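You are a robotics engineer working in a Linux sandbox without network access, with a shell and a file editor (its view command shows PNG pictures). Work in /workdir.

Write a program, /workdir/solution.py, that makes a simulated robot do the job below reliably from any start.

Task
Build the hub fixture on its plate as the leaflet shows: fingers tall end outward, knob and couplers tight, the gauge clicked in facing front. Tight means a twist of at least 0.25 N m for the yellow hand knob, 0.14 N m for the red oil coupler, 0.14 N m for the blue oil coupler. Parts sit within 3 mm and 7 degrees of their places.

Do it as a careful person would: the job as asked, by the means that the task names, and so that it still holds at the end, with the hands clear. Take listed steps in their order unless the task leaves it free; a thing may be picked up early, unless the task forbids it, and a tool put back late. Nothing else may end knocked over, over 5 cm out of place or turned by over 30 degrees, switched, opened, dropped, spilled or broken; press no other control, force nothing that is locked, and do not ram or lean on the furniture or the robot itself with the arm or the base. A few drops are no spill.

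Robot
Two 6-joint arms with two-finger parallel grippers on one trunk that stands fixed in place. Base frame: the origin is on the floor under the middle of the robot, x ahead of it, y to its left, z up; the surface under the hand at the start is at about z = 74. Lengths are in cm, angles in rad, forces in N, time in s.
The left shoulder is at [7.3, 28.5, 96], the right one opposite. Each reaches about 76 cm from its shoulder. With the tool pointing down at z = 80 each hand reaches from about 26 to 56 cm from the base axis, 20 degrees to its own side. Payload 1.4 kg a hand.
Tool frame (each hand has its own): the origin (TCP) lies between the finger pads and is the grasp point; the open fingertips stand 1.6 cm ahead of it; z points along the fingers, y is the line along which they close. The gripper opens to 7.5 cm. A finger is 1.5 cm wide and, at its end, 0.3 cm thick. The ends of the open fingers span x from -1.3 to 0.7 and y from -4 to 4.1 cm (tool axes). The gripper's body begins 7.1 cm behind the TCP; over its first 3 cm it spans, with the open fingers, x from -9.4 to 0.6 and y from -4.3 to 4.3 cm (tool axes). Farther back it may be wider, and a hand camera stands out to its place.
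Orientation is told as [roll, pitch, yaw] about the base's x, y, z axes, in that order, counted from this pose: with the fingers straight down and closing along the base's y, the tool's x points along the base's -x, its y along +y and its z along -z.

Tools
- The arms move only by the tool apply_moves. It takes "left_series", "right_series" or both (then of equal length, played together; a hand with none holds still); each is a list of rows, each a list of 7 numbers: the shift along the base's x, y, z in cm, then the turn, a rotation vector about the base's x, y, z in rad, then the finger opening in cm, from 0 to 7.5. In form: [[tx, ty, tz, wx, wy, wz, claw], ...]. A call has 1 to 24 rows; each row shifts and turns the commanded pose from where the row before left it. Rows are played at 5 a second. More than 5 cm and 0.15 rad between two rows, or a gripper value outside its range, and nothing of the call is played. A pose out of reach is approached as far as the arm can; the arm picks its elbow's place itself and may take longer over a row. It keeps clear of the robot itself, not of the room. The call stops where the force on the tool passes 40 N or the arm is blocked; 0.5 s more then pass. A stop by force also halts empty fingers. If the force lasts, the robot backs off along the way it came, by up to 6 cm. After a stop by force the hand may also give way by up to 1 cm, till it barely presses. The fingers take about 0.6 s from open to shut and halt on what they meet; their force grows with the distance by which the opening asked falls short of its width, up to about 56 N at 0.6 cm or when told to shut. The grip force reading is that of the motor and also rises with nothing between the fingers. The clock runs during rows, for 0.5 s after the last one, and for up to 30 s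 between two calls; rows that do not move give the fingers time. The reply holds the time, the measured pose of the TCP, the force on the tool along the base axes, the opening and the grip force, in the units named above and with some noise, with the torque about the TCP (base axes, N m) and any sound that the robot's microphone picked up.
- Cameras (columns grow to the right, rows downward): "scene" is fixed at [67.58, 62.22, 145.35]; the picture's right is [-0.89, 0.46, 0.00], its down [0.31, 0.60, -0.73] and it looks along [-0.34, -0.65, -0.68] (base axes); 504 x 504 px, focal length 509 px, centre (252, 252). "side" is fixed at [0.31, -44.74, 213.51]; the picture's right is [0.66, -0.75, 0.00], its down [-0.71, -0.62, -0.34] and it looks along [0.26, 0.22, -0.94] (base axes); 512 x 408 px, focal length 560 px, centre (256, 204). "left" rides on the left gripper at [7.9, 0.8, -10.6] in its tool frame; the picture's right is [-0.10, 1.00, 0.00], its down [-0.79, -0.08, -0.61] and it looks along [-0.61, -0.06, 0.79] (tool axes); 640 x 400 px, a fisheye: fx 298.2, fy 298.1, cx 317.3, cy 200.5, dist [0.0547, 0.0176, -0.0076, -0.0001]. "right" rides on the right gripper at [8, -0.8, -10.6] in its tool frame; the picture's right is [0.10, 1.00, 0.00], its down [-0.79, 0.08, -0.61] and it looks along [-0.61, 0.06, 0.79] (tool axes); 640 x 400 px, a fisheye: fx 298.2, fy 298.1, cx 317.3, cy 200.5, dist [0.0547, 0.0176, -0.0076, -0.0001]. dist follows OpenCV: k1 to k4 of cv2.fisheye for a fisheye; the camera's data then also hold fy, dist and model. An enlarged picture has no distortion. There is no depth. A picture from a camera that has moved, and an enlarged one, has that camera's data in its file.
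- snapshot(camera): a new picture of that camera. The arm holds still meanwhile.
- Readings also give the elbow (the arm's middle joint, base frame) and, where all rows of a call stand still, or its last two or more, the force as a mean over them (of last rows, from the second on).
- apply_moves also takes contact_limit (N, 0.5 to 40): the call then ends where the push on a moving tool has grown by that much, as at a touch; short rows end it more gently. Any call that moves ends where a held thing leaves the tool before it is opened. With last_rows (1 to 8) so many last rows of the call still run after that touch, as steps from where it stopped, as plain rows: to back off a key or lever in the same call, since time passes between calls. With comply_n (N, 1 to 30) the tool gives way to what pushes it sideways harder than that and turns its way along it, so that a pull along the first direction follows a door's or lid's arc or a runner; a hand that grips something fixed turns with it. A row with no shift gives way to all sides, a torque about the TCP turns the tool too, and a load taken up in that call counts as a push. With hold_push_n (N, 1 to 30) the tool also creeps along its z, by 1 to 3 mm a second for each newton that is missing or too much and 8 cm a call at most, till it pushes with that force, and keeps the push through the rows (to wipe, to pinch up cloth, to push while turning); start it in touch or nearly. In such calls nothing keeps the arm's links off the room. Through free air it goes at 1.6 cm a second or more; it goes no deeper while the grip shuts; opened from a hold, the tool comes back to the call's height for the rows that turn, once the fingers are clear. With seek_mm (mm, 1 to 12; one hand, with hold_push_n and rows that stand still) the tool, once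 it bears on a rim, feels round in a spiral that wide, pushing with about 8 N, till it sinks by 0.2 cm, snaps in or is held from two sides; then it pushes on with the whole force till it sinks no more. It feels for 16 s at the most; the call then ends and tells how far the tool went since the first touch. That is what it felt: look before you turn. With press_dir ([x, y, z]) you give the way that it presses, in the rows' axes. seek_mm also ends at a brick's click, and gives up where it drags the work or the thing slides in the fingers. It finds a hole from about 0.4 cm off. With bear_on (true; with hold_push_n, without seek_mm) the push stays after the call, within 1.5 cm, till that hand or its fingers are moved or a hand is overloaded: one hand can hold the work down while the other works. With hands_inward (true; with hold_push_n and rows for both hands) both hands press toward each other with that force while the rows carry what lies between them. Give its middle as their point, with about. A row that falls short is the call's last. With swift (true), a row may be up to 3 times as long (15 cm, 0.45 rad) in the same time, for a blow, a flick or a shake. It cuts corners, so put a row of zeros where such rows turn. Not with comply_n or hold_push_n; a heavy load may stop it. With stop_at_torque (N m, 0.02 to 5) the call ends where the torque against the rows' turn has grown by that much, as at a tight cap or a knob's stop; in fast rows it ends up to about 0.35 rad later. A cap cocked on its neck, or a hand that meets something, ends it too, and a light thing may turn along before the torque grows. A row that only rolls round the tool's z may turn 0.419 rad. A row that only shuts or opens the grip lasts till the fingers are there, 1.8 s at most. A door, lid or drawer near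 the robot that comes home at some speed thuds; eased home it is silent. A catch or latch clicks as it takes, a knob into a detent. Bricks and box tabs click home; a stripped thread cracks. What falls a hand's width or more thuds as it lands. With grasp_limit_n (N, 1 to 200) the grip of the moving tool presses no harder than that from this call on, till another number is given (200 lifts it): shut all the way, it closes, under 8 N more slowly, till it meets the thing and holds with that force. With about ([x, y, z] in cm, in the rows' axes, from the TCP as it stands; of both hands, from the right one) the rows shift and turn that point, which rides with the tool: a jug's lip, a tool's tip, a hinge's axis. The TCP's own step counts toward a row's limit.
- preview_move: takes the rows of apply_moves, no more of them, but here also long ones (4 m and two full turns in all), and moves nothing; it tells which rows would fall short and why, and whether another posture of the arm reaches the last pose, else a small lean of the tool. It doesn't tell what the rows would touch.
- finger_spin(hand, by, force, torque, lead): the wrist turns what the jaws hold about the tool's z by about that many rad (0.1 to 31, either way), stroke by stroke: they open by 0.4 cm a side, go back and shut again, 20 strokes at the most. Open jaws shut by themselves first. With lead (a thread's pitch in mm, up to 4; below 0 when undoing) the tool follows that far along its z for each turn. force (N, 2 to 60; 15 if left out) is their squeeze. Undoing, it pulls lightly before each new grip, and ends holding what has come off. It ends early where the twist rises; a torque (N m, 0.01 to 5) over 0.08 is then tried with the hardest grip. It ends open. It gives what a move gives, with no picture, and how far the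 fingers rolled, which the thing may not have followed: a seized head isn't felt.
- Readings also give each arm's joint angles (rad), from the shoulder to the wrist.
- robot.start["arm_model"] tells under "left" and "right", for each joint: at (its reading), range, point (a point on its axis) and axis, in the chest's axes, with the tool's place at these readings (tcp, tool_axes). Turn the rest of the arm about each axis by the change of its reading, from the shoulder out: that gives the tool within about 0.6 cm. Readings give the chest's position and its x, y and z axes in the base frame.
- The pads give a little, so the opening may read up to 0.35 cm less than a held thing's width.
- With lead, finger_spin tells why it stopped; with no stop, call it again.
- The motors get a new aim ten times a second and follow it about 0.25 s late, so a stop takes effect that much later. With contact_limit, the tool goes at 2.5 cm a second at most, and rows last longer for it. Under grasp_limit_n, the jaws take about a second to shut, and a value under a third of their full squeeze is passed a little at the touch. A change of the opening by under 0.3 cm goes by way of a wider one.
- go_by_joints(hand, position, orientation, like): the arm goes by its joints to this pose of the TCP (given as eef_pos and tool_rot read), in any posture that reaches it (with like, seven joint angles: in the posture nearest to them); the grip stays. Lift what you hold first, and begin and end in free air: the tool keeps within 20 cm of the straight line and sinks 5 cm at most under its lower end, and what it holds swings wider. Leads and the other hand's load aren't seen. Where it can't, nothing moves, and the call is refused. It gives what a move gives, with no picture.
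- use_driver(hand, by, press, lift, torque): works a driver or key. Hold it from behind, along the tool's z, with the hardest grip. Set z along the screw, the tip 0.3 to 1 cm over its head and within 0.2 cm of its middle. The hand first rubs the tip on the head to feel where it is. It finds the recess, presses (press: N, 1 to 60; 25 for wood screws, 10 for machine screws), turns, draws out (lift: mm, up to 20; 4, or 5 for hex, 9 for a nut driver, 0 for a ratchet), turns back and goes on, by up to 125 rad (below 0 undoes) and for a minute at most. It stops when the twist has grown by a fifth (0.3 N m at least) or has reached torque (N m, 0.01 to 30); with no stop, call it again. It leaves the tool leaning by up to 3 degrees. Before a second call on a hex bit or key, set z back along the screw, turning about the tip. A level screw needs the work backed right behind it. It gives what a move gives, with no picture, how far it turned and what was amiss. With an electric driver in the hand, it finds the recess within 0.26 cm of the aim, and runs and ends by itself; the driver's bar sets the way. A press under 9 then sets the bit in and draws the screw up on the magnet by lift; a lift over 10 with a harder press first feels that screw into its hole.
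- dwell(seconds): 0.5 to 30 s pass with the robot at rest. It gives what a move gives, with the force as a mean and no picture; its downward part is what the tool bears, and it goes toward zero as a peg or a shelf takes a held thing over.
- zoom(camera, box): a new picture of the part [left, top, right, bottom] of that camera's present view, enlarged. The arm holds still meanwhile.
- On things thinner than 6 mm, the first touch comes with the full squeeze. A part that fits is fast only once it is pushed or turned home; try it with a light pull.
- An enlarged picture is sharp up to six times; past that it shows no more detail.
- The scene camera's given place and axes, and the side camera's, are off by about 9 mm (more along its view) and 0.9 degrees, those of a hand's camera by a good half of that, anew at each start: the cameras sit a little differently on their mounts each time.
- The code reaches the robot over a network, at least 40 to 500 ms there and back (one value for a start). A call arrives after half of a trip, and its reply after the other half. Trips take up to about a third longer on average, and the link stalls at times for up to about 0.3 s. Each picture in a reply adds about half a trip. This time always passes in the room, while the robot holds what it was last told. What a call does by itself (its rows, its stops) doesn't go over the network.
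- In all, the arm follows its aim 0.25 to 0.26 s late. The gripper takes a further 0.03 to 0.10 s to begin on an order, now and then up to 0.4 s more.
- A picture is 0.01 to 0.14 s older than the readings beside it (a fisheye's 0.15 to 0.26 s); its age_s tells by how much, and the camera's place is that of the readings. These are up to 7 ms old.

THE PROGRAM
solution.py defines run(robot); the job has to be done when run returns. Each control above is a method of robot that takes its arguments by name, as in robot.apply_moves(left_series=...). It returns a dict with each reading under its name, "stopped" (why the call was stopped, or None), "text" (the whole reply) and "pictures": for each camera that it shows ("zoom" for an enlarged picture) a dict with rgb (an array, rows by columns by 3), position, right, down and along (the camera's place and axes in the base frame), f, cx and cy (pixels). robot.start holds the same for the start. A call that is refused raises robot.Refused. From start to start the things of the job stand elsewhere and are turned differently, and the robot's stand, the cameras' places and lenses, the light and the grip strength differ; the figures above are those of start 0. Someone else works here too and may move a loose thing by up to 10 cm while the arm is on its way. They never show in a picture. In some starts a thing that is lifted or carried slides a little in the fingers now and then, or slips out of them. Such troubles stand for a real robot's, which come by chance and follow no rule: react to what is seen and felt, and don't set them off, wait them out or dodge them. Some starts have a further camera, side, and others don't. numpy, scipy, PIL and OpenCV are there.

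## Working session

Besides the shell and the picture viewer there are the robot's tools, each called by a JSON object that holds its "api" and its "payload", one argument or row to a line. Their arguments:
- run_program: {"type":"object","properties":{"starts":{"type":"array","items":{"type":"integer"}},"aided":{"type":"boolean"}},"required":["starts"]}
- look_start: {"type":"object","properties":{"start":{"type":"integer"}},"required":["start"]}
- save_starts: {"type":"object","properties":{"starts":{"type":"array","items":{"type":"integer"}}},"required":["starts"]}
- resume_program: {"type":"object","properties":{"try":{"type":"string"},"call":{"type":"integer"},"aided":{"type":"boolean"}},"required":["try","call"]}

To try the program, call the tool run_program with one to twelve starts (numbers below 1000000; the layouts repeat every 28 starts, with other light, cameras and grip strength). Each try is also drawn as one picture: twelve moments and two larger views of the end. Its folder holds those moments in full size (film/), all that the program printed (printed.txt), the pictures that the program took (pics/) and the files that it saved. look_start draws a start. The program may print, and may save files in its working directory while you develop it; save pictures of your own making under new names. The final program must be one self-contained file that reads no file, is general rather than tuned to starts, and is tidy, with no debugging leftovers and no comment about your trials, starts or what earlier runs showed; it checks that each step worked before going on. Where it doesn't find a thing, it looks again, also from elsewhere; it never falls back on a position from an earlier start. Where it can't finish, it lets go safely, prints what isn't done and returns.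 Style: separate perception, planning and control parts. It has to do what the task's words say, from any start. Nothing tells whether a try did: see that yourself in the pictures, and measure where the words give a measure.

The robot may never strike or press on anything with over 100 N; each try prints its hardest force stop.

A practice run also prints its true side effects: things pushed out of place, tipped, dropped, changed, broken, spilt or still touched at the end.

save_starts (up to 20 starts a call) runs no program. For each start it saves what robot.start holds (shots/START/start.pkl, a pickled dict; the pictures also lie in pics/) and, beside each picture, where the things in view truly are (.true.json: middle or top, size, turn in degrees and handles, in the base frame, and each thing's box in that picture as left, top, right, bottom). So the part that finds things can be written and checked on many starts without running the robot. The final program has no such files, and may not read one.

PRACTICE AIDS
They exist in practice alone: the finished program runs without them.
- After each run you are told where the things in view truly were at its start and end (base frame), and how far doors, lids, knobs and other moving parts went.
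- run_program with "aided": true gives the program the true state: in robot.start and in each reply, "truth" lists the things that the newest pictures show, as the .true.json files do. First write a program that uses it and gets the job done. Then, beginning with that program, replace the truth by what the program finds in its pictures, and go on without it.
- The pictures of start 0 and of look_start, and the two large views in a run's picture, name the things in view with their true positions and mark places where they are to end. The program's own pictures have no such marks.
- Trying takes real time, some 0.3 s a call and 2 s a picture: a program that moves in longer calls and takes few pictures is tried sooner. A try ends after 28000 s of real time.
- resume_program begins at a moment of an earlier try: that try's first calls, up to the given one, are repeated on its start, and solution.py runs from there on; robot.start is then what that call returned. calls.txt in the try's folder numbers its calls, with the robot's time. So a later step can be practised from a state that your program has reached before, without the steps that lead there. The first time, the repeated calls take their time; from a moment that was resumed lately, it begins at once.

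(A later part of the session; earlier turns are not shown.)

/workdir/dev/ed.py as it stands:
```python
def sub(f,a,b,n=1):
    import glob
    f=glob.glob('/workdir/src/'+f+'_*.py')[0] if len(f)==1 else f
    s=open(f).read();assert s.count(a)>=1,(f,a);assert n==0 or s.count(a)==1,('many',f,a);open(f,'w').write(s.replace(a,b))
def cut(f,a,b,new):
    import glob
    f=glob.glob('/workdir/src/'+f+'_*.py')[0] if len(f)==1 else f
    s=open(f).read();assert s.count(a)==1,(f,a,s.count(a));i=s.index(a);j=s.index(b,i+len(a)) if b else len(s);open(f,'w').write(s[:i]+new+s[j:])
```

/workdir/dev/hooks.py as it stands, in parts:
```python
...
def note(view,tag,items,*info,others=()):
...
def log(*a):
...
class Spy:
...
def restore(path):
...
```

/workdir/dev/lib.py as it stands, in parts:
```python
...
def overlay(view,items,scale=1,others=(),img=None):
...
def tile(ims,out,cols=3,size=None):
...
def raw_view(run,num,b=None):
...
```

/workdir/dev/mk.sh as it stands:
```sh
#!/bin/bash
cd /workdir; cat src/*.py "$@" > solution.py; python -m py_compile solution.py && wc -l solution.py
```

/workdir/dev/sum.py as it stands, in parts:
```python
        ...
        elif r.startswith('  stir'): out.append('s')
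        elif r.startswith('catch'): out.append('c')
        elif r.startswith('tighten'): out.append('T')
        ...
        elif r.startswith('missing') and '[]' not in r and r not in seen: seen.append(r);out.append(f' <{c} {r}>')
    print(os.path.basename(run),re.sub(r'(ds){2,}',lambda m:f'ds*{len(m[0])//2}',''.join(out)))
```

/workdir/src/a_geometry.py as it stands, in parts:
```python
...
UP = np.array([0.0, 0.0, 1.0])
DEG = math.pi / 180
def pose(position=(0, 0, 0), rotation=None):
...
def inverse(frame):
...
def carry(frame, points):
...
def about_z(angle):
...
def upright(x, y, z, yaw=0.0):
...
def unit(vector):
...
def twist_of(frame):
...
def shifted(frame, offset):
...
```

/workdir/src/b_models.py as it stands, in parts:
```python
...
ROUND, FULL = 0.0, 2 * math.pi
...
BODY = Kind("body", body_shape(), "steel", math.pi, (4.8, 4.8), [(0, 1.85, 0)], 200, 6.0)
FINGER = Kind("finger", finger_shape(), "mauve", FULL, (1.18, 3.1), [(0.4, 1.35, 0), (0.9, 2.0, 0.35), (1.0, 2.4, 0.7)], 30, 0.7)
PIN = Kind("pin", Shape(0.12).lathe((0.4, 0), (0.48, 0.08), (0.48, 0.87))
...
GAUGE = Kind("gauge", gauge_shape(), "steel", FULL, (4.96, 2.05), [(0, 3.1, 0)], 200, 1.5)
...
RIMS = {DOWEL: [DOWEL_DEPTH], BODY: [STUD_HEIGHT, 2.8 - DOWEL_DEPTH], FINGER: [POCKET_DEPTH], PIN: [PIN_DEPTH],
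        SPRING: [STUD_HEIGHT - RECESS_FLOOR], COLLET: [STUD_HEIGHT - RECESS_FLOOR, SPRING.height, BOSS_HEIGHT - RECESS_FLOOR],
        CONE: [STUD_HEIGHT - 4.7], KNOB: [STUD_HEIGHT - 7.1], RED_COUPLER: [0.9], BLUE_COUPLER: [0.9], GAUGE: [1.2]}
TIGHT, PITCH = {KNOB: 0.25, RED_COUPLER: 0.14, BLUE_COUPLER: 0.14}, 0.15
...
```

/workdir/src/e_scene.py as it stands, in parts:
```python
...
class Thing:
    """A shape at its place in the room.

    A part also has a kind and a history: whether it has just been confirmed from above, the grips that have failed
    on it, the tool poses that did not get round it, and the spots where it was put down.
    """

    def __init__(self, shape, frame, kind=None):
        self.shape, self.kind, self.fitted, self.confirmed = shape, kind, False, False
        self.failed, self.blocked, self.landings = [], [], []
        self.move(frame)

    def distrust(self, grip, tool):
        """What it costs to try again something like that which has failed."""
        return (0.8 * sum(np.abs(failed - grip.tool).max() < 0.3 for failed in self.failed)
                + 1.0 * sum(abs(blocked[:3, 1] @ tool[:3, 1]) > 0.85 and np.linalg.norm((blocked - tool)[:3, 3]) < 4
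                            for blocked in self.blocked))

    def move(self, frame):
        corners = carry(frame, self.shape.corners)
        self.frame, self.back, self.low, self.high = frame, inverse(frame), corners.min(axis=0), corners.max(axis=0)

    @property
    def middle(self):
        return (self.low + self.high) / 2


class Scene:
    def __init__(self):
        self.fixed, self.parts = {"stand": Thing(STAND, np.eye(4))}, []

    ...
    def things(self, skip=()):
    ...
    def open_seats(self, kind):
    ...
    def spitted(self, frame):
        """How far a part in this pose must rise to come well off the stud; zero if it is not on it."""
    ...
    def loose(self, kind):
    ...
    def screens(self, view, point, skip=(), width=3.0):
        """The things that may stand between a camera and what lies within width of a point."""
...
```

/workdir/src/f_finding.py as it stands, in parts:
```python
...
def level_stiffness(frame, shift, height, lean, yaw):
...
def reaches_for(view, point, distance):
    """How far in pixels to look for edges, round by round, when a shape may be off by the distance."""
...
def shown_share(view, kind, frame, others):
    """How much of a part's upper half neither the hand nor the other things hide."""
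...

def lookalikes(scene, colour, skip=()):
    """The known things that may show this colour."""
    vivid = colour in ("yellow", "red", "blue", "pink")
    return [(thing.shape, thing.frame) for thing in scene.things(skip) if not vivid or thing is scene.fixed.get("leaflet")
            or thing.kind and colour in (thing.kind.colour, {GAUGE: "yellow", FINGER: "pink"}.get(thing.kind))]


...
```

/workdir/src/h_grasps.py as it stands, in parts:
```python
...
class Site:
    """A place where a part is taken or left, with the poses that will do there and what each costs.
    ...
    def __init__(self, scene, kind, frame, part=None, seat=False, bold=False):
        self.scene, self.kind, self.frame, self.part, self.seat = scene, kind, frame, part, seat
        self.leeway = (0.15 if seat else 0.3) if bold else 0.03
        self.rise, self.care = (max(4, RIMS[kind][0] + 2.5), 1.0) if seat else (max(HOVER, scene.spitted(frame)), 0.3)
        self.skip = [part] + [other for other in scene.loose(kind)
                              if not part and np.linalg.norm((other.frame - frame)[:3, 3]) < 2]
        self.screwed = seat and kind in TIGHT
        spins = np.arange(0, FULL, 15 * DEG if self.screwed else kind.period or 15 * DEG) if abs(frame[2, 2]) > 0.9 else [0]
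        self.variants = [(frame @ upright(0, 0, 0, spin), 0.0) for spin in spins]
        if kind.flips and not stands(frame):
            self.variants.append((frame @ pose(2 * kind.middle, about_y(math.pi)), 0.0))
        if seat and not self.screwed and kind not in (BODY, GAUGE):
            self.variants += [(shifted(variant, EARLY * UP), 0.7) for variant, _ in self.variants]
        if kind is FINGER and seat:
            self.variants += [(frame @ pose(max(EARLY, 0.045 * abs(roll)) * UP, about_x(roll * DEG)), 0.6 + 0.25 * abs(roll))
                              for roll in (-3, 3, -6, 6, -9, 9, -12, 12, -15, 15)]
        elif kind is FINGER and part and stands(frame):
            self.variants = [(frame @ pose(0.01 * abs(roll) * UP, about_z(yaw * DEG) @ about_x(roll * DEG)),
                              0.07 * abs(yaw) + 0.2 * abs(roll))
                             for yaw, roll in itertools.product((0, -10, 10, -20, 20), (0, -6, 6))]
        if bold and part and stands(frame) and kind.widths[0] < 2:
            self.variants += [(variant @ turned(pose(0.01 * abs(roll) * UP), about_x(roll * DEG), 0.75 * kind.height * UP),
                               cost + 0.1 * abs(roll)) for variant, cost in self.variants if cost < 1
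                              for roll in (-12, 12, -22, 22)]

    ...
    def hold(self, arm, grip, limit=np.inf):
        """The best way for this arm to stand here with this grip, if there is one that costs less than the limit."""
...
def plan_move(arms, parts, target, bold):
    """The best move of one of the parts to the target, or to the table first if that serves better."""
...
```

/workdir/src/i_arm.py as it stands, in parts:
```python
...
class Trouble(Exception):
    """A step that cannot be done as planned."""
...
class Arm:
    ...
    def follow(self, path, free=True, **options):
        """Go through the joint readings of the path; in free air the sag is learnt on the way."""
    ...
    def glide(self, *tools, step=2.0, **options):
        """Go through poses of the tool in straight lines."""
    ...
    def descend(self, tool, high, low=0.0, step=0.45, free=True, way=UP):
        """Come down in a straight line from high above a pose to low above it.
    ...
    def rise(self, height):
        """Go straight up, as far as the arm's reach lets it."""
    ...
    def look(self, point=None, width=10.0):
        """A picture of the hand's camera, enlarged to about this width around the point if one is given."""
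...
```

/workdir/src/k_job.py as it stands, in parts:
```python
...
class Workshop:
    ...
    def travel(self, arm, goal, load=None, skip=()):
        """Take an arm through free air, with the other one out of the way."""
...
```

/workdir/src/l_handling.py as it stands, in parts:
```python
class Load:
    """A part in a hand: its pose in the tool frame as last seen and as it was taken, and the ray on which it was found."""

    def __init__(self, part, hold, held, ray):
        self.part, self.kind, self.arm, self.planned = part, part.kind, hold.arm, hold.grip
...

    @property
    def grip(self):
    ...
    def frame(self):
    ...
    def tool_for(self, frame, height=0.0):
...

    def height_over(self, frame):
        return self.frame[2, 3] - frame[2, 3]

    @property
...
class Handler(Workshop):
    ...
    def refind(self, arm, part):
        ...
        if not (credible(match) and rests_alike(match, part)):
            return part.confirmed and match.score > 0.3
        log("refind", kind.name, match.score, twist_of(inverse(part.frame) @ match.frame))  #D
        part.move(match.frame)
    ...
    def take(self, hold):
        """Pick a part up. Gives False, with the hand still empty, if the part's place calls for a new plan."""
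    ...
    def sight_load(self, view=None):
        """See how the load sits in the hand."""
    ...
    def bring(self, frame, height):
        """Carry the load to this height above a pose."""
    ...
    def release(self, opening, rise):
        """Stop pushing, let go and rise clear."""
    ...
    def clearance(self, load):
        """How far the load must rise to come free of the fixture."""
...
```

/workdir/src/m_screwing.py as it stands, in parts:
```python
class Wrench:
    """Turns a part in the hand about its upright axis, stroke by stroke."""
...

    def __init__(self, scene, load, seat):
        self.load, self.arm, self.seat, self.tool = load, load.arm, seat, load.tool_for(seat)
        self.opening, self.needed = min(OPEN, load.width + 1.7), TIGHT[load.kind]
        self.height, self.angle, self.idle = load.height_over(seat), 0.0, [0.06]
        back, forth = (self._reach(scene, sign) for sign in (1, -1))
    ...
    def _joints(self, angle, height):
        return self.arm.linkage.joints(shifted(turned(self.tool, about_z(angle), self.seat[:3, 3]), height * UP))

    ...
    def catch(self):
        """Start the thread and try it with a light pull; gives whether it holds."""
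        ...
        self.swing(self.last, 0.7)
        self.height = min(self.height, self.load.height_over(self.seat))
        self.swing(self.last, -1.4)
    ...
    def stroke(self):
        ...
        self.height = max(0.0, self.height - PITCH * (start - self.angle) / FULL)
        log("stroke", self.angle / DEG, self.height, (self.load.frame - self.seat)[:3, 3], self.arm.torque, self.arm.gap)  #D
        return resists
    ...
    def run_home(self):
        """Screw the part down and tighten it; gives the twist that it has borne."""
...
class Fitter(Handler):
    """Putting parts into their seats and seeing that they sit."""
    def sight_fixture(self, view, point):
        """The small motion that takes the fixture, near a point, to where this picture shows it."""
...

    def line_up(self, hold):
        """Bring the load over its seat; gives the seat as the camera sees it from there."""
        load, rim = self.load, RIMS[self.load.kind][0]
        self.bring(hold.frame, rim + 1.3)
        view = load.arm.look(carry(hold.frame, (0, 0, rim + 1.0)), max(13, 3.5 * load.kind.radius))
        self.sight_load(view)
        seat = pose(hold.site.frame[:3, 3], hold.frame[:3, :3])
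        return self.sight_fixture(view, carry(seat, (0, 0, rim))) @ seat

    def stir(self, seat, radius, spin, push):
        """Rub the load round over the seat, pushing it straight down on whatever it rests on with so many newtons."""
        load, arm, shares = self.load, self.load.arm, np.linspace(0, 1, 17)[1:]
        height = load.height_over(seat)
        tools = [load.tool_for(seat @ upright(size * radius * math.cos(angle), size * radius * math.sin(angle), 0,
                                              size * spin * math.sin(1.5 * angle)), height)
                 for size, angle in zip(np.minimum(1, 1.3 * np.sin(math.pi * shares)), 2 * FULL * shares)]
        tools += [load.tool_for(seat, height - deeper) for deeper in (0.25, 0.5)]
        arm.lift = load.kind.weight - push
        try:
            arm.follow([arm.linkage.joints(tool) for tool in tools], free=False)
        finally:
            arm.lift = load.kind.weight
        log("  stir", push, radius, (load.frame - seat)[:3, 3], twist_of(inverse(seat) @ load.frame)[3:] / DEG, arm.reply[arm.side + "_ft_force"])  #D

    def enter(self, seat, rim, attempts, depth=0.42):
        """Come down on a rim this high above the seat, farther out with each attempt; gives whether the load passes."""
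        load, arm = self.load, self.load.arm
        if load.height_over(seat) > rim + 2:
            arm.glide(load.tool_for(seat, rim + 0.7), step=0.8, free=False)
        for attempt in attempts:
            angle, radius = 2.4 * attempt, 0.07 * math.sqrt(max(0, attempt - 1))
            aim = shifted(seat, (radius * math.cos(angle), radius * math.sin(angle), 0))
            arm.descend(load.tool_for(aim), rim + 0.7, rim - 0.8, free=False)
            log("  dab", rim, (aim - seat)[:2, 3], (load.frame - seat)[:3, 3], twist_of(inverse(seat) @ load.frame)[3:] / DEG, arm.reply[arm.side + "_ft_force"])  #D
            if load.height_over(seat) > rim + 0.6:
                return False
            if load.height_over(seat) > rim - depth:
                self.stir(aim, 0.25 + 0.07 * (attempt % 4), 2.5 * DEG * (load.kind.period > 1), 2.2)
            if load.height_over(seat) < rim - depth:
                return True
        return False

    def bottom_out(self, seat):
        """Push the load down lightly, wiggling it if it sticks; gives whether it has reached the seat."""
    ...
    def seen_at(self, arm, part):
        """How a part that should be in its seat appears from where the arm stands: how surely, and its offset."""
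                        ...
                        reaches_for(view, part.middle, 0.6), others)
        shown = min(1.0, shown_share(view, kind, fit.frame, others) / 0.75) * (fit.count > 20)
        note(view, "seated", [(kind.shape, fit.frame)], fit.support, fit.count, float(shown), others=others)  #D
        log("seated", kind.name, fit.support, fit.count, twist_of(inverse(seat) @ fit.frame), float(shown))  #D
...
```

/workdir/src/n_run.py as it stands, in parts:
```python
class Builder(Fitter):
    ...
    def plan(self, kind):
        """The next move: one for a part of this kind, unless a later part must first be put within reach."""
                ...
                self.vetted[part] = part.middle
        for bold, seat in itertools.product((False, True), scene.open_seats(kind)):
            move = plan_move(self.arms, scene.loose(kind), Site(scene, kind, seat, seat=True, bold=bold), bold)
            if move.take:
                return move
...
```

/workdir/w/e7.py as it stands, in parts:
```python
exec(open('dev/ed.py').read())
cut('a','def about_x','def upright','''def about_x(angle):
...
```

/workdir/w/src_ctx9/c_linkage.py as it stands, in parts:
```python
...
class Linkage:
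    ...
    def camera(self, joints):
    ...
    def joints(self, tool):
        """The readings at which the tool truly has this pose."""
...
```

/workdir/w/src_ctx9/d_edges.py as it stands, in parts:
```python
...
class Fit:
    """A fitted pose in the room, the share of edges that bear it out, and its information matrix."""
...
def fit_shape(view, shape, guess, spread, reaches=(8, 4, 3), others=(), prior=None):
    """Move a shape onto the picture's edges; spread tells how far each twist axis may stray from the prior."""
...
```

```bash
cd /workdir; cat > dev/e14.py <<'EOF'
def touch(b,seat,rim,site_seat):
    load=b.load;arm=load.arm;kind=load.kind
    point=carry(seat,(0,0,rim))
    view=arm.look(point+0.8*UP,max(11,3.5*kind.radius))
    seen=b.sight_fixture(view,point)@site_seat
    guess=load.frame;eye=view.frame[:3,3];ray=unit(guess[:3,3]-eye)
    drop=carry(guess,kind.shape.corners)[:,2].min()-(seen[2,3]+rim)
    guess=shifted(guess,-drop*ray/ray[2])
    others=b.scene.screens(view,point,[load.part])
    best=None
    for dx in (0,-0.25,0.25,-0.5,0.5):
        g=shifted(guess,dx*unit(ray*(1,1,0)))
        fit=fit_shape(view,kind.shape,g,level_stiffness(guess,0.3,0.02,0.01,0.015),(6,4,3),others,prior=guess)
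        if best is None or fit.support>best.support+0.02: best=fit
    note(view,'touch',[(kind.shape,best.frame)],best.support,best.count,others=others)
    off=twist_of(inverse(seen)@best.frame)
    log('   TOUCH',best.support,best.count,'drop',drop,'offset in seat',off[:3],off[3:]/DEG,'| by readings',twist_of(inverse(seat)@load.frame)[:3],'seat moved',twist_of(inverse(seat)@seen)[:3])
    return seen,best
def run(robot):
    Spy.robot, robot = robot, Spy()
    s=os.getcwd().split('start')[-1]
    b=restore({'61':'/workdir/runs/044_start61/state_488.pkl','97':'/workdir/runs/044_start97/state_502.pkl'}[s])
    move=b.plan(FINGER);b.take(move.take);leave=move.leave;load=b.load;arm=load.arm;rim=1.0
    for trial in range(5):
        if trial:
            b.travel(arm,arm.linkage.joints(shifted(load.tool_for(leave.frame,7),np.random.RandomState(trial).uniform(-4,4,3)*(1,1,0))),carry(load.held,load.kind.skin),[load.part])
        seat=b.line_up(leave);site_seat=pose(leave.site.frame[:3,3],leave.frame[:3,:3]);bias=np.zeros(3)
        for attempt in range(4):
            aim=shifted(seat,bias)
            arm.descend(load.tool_for(aim),rim+0.9,rim+0.3,free=False)
            log(' hover',trial,attempt,'bias',bias@seat[:3,:3],twist_of(inverse(seat)@load.frame)[:3],arm.reply[arm.side+'_ft_force'])
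            arm.glide(load.tool_for(aim,rim-0.5),step=0.3,free=False)
            log(' dab',twist_of(inverse(seat)@load.frame)[:3],arm.reply[arm.side+'_ft_force'])
            if load.height_over(seat)<0.72:
                log(' IN');break
            seen,fit=touch(b,seat,rim,site_seat)
            if fit.support>0.6: bias=bias-0.8*(fit.frame-seen)[:3,3]*(1,1,0)
        arm.rise(3)
EOF
dev/mk.sh dev/hooks.py dev/e14.py
```

```text
2613 solution.py
```

{"api": "resume_program", "payload": {
  "try": "044_start61",
  "call": 488
}}

```text
start 61: the program crashed; ended at 1060 s after 5 calls; force stops 0; side effects: none; picture: runs/045_start61/film.png
truly, at the start (base frame, cm): steel dowel middle [35.7, 39.6, 75.4], turned -167.0 degrees; brass stop pin middle [33.7, 21.6, 75.8], turned 156.0 degrees; steel dowel middle [31.8, 5.3, 75.4], turned -164.0 degrees; brass stop pin middle [66.7, -5.2, 75.8], turned -32.0 degrees; grey fixture body middle [61.3, 28.0, 75.6], turned -91.0 degrees; rest finger middle [48.5, -14.0, 75.7], turned 7.0 degrees; rest finger middle [50.4, -23.8, 75.7], turned -33.0 degrees; rest finger middle [48.8, -29.2, 75.7], turned 6.0 degrees; rest finger middle [44.1, -20.4, 75.7], turned 27.0 degrees; rest finger middle [53.3, -18.9, 75.7], turned 23.0 degrees; rest finger middle [44.1, -25.3, 75.7], turned 31.0 degrees; rest finger middle [56.2, -26.4, 75.7], turned 1.0 degrees; rest finger middle [59.5, -23.0, 75.7], turned -25.0 degrees; red spring middle [42.0, -4.2, 75.1], turned 63.0 degrees; slotted collet middle [48.1, 19.6, 75.7], turned 174.0 degrees; black spreader cone middle [41.0, 20.9, 75.2], turned -6.0 degrees
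truly, at the end (base frame, cm): steel dowel middle [50.4, 9.1, 76.0], turned 169.0 degrees; brass stop pin middle [33.7, 21.6, 75.8], turned 156.0 degrees; steel dowel middle [54.6, -1.1, 76.0], turned 178.0 degrees; brass stop pin middle [66.7, -5.2, 75.8], turned -32.0 degrees; grey fixture body middle [52.5, 4.0, 77.6], turned -90.0 degrees; rest finger middle [39.6, -7.6, 74.6], turned 122.0 degrees; rest finger middle [52.5, 8.6, 78.7], turned 89.0 degrees; rest finger middle [52.4, -0.3, 78.7], turned -91.0 degrees; rest finger middle [57.0, 4.0, 78.3], turned 0.0 degrees; rest finger middle [55.7, 7.3, 78.3], turned 45.0 degrees; rest finger middle [55.8, 0.7, 78.3], turned -45.0 degrees; rest finger middle [49.2, 7.3, 78.3], turned 136.0 degrees; rest finger middle [49.2, 0.8, 78.3], turned -135.0 degrees; red spring middle [42.0, -4.2, 75.1], turned 63.0 degrees; slotted collet middle [48.1, 19.6, 75.7], turned 174.0 degrees; black spreader cone middle [41.0, 20.9, 75.2], turned -6.0 degrees
Traceback (most recent call last):
  File "solution.py", line 2598, in run
    move=b.plan(FINGER);b.take(move.take);leave=move.leave;load=b.load;arm=load.arm;rim=1.0
                                                                           ^^^^^^^^
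AttributeError: 'NoneType' object has no attribute 'arm'
```

```bash
cd /workdir; cat > /tmp/e5.py <<'EOF'
exec(open('dev/ed.py').read())
sub('f','''def lookalikes(''','''def fit_resting(view, kind, frame, level, others):
    """Fit a part that is near this pose and rests on a level, which settles how far it is from the camera."""
    ray = unit(frame[:3, 3] - view.frame[:3, 3])
    prior = shifted(frame, (level - carry(frame, kind.skin)[:, 2].min()) * ray / min(ray[2], -0.2))
    fits = [fit_shape(view, kind.shape, shifted(prior, shift * unit(ray * (1, 1, 0))),
                      level_stiffness(prior, 0.3, 0.02, 0.01, 0.015), (6, 4, 3), others, prior)
            for shift in (0, -0.25, 0.25, -0.5, 0.5)]
    return max(fits, key=lambda fit: fit.support - 0.1 * np.linalg.norm((fit.frame - prior)[:3, 3]))


def fit_cocked(view, kind, seat, others):
    """Fit a part that has not sunk squarely into its seat."""
    best = Fit(seat)
    for about, degrees in itertools.product((about_y, about_x), (8, -8, 16, -16, 24, -24)):
        guess = seat @ pose(0.5 * UP, about(degrees * DEG)) @ pose(-0.5 * UP)
        guess = shifted(guess, (seat[2, 3] - carry(guess, kind.skin)[:, 2].min()) * UP)
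        fit = fit_shape(view, kind.shape, guess, level_stiffness(guess, 0.12, 0.2, 0.05, 0.03),
                        reaches_for(view, seat[:3, 3], 0.45), others)
        best = max(best, fit, key=lambda fit: fit.support * (fit.count > 20))
    return best


def lookalikes(''')
cut('m','    def enter(','    def bottom_out(','''    def sight_touch(self, seat, rim):
        """With the load resting on a rim, see how it really stands to the seat; gives the seat to aim for."""
        load, point = self.load, carry(seat, (0, 0, rim))
        view = load.arm.look(point + 0.8 * UP, max(11, 3.5 * load.kind.radius))
        seen = self.sight_fixture(view, point) @ pose(load.goal, seat[:3, :3])
        others = self.scene.screens(view, point, [load.part])
        fit = fit_resting(view, load.kind, load.frame, seen[2, 3] + rim, others)
        note(view, "touch", [(load.kind.shape, fit.frame)], fit.support, fit.count, others=others)  #D
        log("  touch", fit.support, fit.count, "off", twist_of(inverse(seen) @ fit.frame), "by readings", twist_of(inverse(seat) @ load.frame), "held moves", (fit.frame - load.frame)[:3, 3], "seat moves", (seen - seat)[:3, 3])  #D
        if fit.support < 0.6 or fit.count < 40:
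            return seat
        return shifted(seat, ((seen - fit.frame) - (seat - load.frame))[:3, 3] * (1, 1, 0))

    def enter(self, seat, rim, attempts, depth=0.42):
        """Come down on a rim this high above the seat, farther out with each attempt.

        Gives the seat, as corrected on the way, if the load passes the rim.
        """
        load, arm, bias = self.load, self.load.arm, np.zeros(3)
        if load.height_over(seat) > rim + 2:
            arm.glide(load.tool_for(seat, rim + 0.7), step=0.8, free=False)
        for attempt in attempts:
            angle, radius = 2.4 * attempt, 0.07 * math.sqrt(max(0, attempt - 1))
            aim = shifted(seat, (radius * math.cos(angle), radius * math.sin(angle), 0))
            arm.descend(load.tool_for(shifted(aim, bias)), rim + 1.0, rim + 0.25, free=False)
            hover = (load.frame - aim)[:3, 3]  #D
            arm.glide(load.tool_for(shifted(aim, bias), rim - 0.8), step=0.4, free=False)
            log("  dab", rim, "hover", hover, "end", (load.frame - aim)[:3, 3], "bias", bias[:2], twist_of(inverse(seat) @ load.frame)[3:] / DEG, arm.reply[arm.side + "_ft_force"])  #D
            if load.height_over(seat) > rim + 0.6:
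                return None
            bias -= 0.5 * (load.frame - aim)[:3, 3] * (1, 1, 0)
            if load.height_over(seat) > rim - depth:
                self.stir(aim, 0.3 + 0.1 * (attempt % 4), 2.5 * DEG * (load.kind.period > 1), 1.8)
            if load.height_over(seat) < rim - depth:
                return seat
            seat = self.sight_touch(seat, rim)
        return None

''')
EOF
grep -n "def insert" -A32 src/m_screwing.py
```

```text
182:    def insert(self, hold):
183-        """Lower the load into its seat and let go of it."""
184-        load = self.load
185-        for round_ in range(3):
186-            seat, load.arm.sounds = self.line_up(hold), 0
187-            if (all(self.enter(seat, rim, range(4 * round_, 4 * round_ + 4)) for rim in RIMS[load.kind])
188-                    and self.bottom_out(seat) and (load.kind is not GAUGE or self.click_in(seat))):
189-                return self.release(hold.opening, hold.site.rise)
190-            load.arm.rise(self.clearance(load))
191-        raise Trouble(f"the {load.kind.name} does not go in")
192-
193-    def screw_in(self, hold):
194-        """Start the load on its thread, screw it down and tighten it."""
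195-        load, arm = self.load, self.load.arm
196-        for round_ in range(4):
197-            seat = self.line_up(hold)
198-            for attempt in range(3 * round_, 3 * round_ + 3):
199-                self.enter(seat, RIMS[load.kind][0], [attempt], 0.26)
200-                arm.glide(load.tool_for(seat), step=0.4, free=False)
201-                wrench = Wrench(self.scene, load, seat)
202-                if wrench.catch():
203-                    self.load = None
204-                    load.part.move(hold.site.frame)
205-                    print(f"{load.kind.name} tightened to {wrench.run_home():.2f} N m")
206-                    arm.grip(wrench.opening)
207-                    return arm.rise(hold.site.rise)
208-            arm.rise(self.clearance(load))
209-        raise Trouble(f"the thread of the {load.kind.name} does not catch")
210-
211-    def seen_at(self, arm, part):
212-        """How a part that should be in its seat appears from where the arm stands: how surely, and its offset."""
213-        kind, others = part.kind, self.scene.outlines([part, self.scene.fixed["stand"]])
214-        view = arm.look(part.middle, max(12, 3 * kind.radius))
```

```bash
cd /workdir; cat > /tmp/e6.py <<'EOF'
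exec(open('dev/ed.py').read())
exec(open('/tmp/e5.py').read().split("cut('m'")[0].split('\n',1)[1])
cut('m','    def line_up(','    def seen_at(','''    def line_up(self, hold):
        """Bring the load over its seat, and see from there how it is held and where the seat is."""
        load, rim = self.load, RIMS[self.load.kind][0]
        self.bring(hold.frame, rim + 1.3)
        view = load.arm.look(carry(hold.frame, (0, 0, rim + 1.0)), max(13, 3.5 * load.kind.radius))
        self.sight_load(view)
        load.goal = pose(hold.site.frame[:3, 3], hold.frame[:3, :3])
        load.seat = self.sight_fixture(view, carry(load.goal, (0, 0, rim))) @ load.goal

    def sight_touch(self, rim):
        """Look again while the load rests on a rim, where both are equally far from the camera."""
        load, point = self.load, carry(self.load.goal, (0, 0, rim))
        view = load.arm.look(point + 0.8 * UP, max(11, 3.5 * load.kind.radius))
        seat, others = self.sight_fixture(view, point) @ load.goal, self.scene.screens(view, point, [load.part])
        fit = fit_resting(view, load.kind, load.frame, seat[2, 3] + rim, others)
        note(view, "touch", [(load.kind.shape, fit.frame)], fit.support, fit.count, others=others)  #D
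        log("  touch", fit.support, fit.count, "off", (fit.frame - seat)[:2, 3], twist_of(inverse(seat) @ fit.frame)[3:] / DEG, "read", load.offset, "held moves", (fit.frame - load.frame)[:3, 3], "seat moves", (seat - load.seat)[:3, 3])  #D
        if fit.support > 0.6 and fit.count > 40:
            load.seat, load.held = seat, inverse(load.arm.tool) @ fit.frame

    def stir(self, aim, radius, spin, push):
        """Rub the load round over a pose, pushing it straight down on whatever it rests on with so many newtons."""
        load, arm, shares = self.load, self.load.arm, np.linspace(0, 1, 17)[1:]
        tools = [load.tool_for(aim @ upright(size * radius * math.cos(angle), size * radius * math.sin(angle), 0,
                                             size * spin * math.sin(1.5 * angle)), load.height)
                 for size, angle in zip(np.minimum(1, 1.3 * np.sin(math.pi * shares)), 2 * FULL * shares)]
        tools += [load.tool_for(aim, load.height - deeper) for deeper in (0.25, 0.5)]
        arm.lift = load.kind.weight - push
        try:
            arm.follow([arm.linkage.joints(tool) for tool in tools], free=False)
        finally:
            arm.lift = load.kind.weight
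        log("  stir", push, radius, load.offset, twist_of(inverse(aim) @ load.frame)[3:] / DEG, arm.reply[arm.side + "_ft_force"])  #D

    def enter(self, rim, attempts, depth=0.42):
        """Come down on a rim this high above the seat, farther out with each attempt; gives whether the load passes."""
        load, arm, bias = self.load, self.load.arm, np.zeros(3)
        if load.height > rim + 2:
            arm.glide(load.tool_for(load.seat, rim + 0.7), step=0.8, free=False)
        for attempt in attempts:
            angle, radius = 2.4 * attempt, 0.06 * math.sqrt(max(0, attempt - 1))
            aim = shifted(load.seat, (radius * math.cos(angle), radius * math.sin(angle), 0))
            arm.descend(load.tool_for(shifted(aim, bias)), rim + 1.0, rim + 0.25, free=False)
            hover = (load.frame - aim)[:3, 3]  #D
            arm.glide(load.tool_for(shifted(aim, bias), rim - 0.8), step=0.4, free=False)
            log("  dab", rim, "hover", hover, "end", (load.frame - aim)[:3, 3], "bias", bias[:2], twist_of(inverse(aim) @ load.frame)[3:] / DEG, arm.reply[arm.side + "_ft_force"])  #D
            if load.height > rim + 0.6:
                return False
            bias -= 0.5 * (load.frame - aim)[:3, 3] * (1, 1, 0)
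            if load.height > rim - depth:
                self.stir(aim, 0.3 + 0.1 * (attempt % 4), 2.5 * DEG * (load.kind.period > 1), 1.8)
            if load.height < rim - depth:
                return True
            if load.kind not in TIGHT:
                self.sight_touch(rim)
        return False

    def bottom_out(self):
        """Push the load down lightly, wiggling it if it sticks; gives whether it has reached the seat."""
        load = self.load
        load.arm.glide(load.tool_for(load.seat, -0.7), step=0.4, free=False)
        for push in (2, 3.5, 5):
            if load.height > 0.3 and np.linalg.norm(load.offset[:2]) < 0.65:
                self.stir(load.seat, 0.3, 1.5 * DEG, push)
        log("after", twist_of(inverse(load.seat) @ load.frame), load.arm.reply[load.arm.side + "_ft_force"])  #D
        return load.height < 0.45

    def click_in(self):
        """Press the load home until it is heard to latch, and try it with a light pull."""
        load, arm = self.load, self.load.arm
        for push in (6, 8.5, 11, 14):
            with contextlib.suppress(Stopped):
                self.stir(load.seat, 0.0 if arm.sounds else 0.15, 0.0, push)
            if arm.sounds:
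                break
        home = load.height
        for arm.lift in (0.0, load.kind.weight + 4):
            arm.glide(load.tool_for(load.seat), free=False)
        log("click", push, arm.sounds, home, load.height, arm.reply[arm.side + "_ft_force"])  #D
        arm.lift = load.kind.weight
        return load.height < home + 0.03 * push + 0.5

    def insert(self, hold):
        """Lower the load into its seat and let go of it."""
        load = self.load
        for round_ in range(3):
            self.line_up(hold)
            load.arm.sounds = 0
            if (all(self.enter(rim, range(4 * round_, 4 * round_ + 4)) for rim in RIMS[load.kind])
                    and self.bottom_out() and (load.kind is not GAUGE or self.click_in())):
                return self.release(hold.opening, hold.site.rise)
            load.arm.rise(self.clearance(load))
        raise Trouble(f"the {load.kind.name} does not go in")

    def screw_in(self, hold):
        """Start the load on its thread, screw it down and tighten it."""
        load, arm = self.load, self.load.arm
        for round_ in range(4):
            self.line_up(hold)
            for attempt in range(3 * round_, 3 * round_ + 3):
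                self.enter(RIMS[load.kind][0], [attempt], 0.26)
                arm.glide(load.tool_for(load.seat), step=0.4, free=False)
                wrench = Wrench(self.scene, load)
                if wrench.catch():
                    self.load = None
                    load.part.move(hold.site.frame)
                    print(f"{load.kind.name} tightened to {wrench.run_home():.2f} N m")
                    arm.grip(wrench.opening)
                    return arm.rise(hold.site.rise)
            arm.rise(self.clearance(load))
        raise Trouble(f"the thread of the {load.kind.name} does not catch")

''')
sub('m','''    def __init__(self, scene, load, seat):
        self.load, self.arm, self.seat, self.tool = load, load.arm, seat, load.tool_for(seat)''','''    def __init__(self, scene, load):
        self.load, self.arm, self.tool = load, load.arm, load.tool_for(load.seat)''')
sub('m','load.height_over(seat), 0.0, [0.06]','load.height, 0.0, [0.06]')
sub('m','self.load.height_over(self.seat)','self.load.height',0)
sub('m','about_z(angle), self.seat[:3, 3])','about_z(angle), self.load.seat[:3, 3])')
sub('m','(self.load.frame - self.seat)[:3, 3]','self.load.offset')
sub('l','''    def height_over(self, frame):
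        return self.frame[2, 3] - frame[2, 3]
''','''    @property
    def offset(self):
        return (self.frame - self.seat)[:3, 3]

    @property
    def height(self):
        return self.offset[2]
''')
cut('l','    """A part in a hand:','    @property\n    def grip','''    """A part in a hand.

    Known in the tool frame are its pose as last seen (held) and as it was taken, and the ray on which it was found.
    Its place in the fixture is known as planned (goal) and as last seen (seat).
    """

    def __init__(self, part, hold, held, ray):
        self.part, self.kind, self.arm, self.planned = part, part.kind, hold.arm, hold.grip
        self.width, self.held, self.taken, self.ray = part.kind.widths[hold.grip.across], held, held, ray
        self.goal, self.seat = None, None

''')
sub('m','''        shown = min(1.0, shown_share(view, kind, fit.frame, others) / 0.75) * (fit.count > 20)
''','''        shown = min(1.0, shown_share(view, kind, seat, others) / 0.75) * (fit.count > 20)
        if fit.support < 0.62 and shown > 0.7 and not self.scene.spitted(seat):
            cocked = fit_cocked(view, kind, seat, others)
            log("  cocked", fit.support, cocked.support, twist_of(inverse(seat) @ cocked.frame))  #D
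            fit = cocked if cocked.support > fit.support + 0.1 else fit
''')
sub('n','''        for bold, seat in itertools.product((False, True), scene.open_seats(kind)):
            move = plan_move(self.arms, scene.loose(kind), Site(scene, kind, seat, seat=True, bold=bold), bold)
''','''        astray = [part for part in scene.loose(kind) if np.linalg.norm((part.frame - scene.plate)[:2, 3]) < 8]
        for parts, bold, seat in itertools.product([astray] * bool(astray) + [scene.loose(kind)], (False, True),
                                                   scene.open_seats(kind)):
            move = plan_move(self.arms, parts, Site(scene, kind, seat, seat=True, bold=bold), bold)
''')
sub('h','''        self.skip = [part] + [other for other in scene.loose(kind)
                              if not part and np.linalg.norm((other.frame - frame)[:3, 3]) < 2]
''','''        self.skip = [part] + [other for other in scene.loose(kind)
                              if not part and np.linalg.norm((other.frame - frame)[:3, 3]) < 2]
''')
sub('b','(1.0, 2.4, 0.7)], 30, 0.7)','(1.0, 2.4, 0.7)], 200, 0.7)')
EOF
python /tmp/e6.py; grep -n "height_over" src/*; cd w; cat > q4.py <<'EOF'
exec(open('/workdir/dev/lib.py').read())
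log=print;ims=[]
for n in (96,98,100):
    v=raw_view('044_start77',n);sc=v.b.scene
    others=[(t.shape,t.frame) for t in sc.things([sc.fixed['stand']]) if t.fitted or t.kind is None]
    f=Fitter.__new__(Fitter);f.scene=sc;note=lambda *a,**k:None
    s0=sc.open_seats(FINGER)[0];seat=f.sight_fixture(v,carry(s0,FINGER.middle))@s0
    t=time.time();fit=fit_cocked(v,FINGER,seat,others);o=twist_of(inverse(seat)@fit.frame);print(fit.support,fit.count,o[:3],o[3:]/DEG,time.time()-t)
    ims.append(overlay(v,[(FINGER.shape,fit.frame)],others=others))
tile(ims,'a.png',3,420)
p=Thing(FINGER.shape,s0@inverse(seat)@fit.frame,FINGER);b=v.b;sc.parts.remove(min(sc.loose(FINGER),key=lambda t:np.linalg.norm(t.middle-(40.9,-2.9,75))));sc.parts.append(p)
t=time.time();m=b.plan(FINGER);print(m.cost,m.take.site.part is p,m.leave.site.seat,m.take.arm.side,m.take.site.leeway,time.time()-t)
EOF
timeout 500 python q4.py
```

```text
base 0.5725308641975309 648 [ 0.054  0.053 -0.024  0.002  0.003  0.006]
0.8269230769230769 104 [-0.304  0.177  0.259] [ 0.716 18.38   0.721] 0.4998023509979248
  base again 0.5494978479196556 0.49067431850789095
base 0.5494978479196556 697 [ 0.013  0.129  0.036 -0.002 -0.001  0.002]
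0.7580645161290323 62 [-0.058 -0.031  0.268] [0.086 9.168 2.165] 0.6945164203643799
  base again 0.5132192846034215 0.5470219435736677
base 0.5132192846034215 643 [-0.13   0.015  0.071  0.004  0.002  0.007]
0.7027027027027027 111 [-0.434  0.142  0.369] [-0.044 17.57  -0.606] 0.49079036712646484
8.292975144181902 True False left 0.03 3.654921054840088
```

View /workdir/w/a.png

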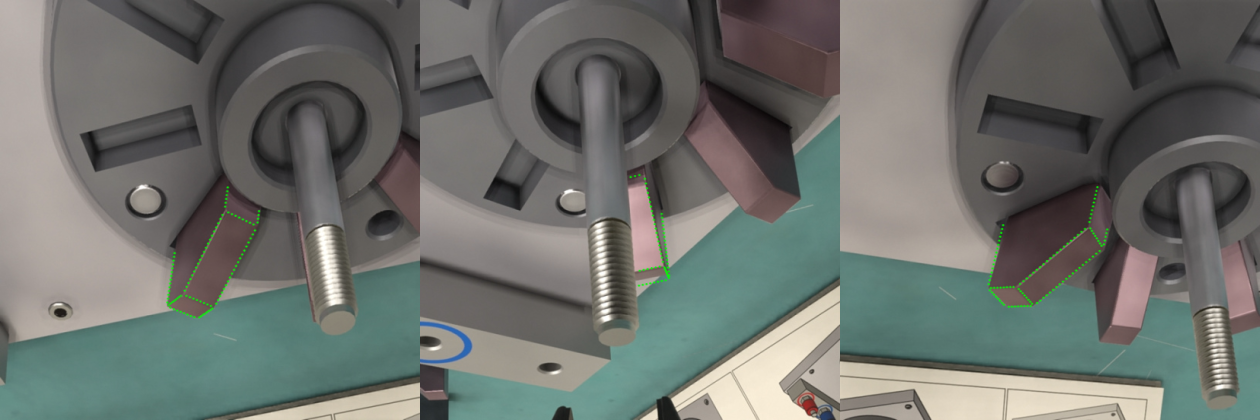

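```bash
cd /workdir; cat > /tmp/e7.py <<'EOF'
exec(open('dev/ed.py').read())
sub('n','''        for parts, bold, seat in itertools.product([astray] * bool(astray) + [scene.loose(kind)], (False, True),
                                                   scene.open_seats(kind)):
            move = plan_move(self.arms, parts, Site(scene, kind, seat, seat=True, bold=bold), bold)
''','''        for bold, seat in itertools.product((False, True), scene.open_seats(kind)):
            move = plan_move(self.arms, astray or scene.loose(kind), Site(scene, kind, seat, seat=True, bold=bold), bold)
''')
sub('l','''            return part.confirmed and match.score > 0.3
''','''            return part.confirmed and (match.score > 0.3 or shown_share(
                view, kind, part.frame, scene.screens(view, part.middle, [part])) < 0.6)
''')
EOF
python /tmp/e7.py; dev/mk.sh dev/hooks.py; sed -i "s/        elif r.startswith('catch')/        elif r.startswith('  touch'): out.append('t')\n        elif r.startswith('confirm'): out.append('C')\n        elif r.startswith('catch')/; s/r'(ds){2,}',lambda m:f'ds\*{len(m\[0\])\/\/2}'/r'(dst?){3,}',lambda m:'ds*%d'%m[0].count('d')/" dev/sum.py; tail -3 dev/sum.py
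```

```text
2629 solution.py
        elif r.startswith('  heard'): out.append(f' ({r[9:30]})')
        elif r.startswith('missing') and '[]' not in r and r not in seen: seen.append(r);out.append(f' <{c} {r}>')
    print(os.path.basename(run),re.sub(r'(dst?){3,}',lambda m:'ds*%d'%m[0].count('d'),''.join(out)))
```

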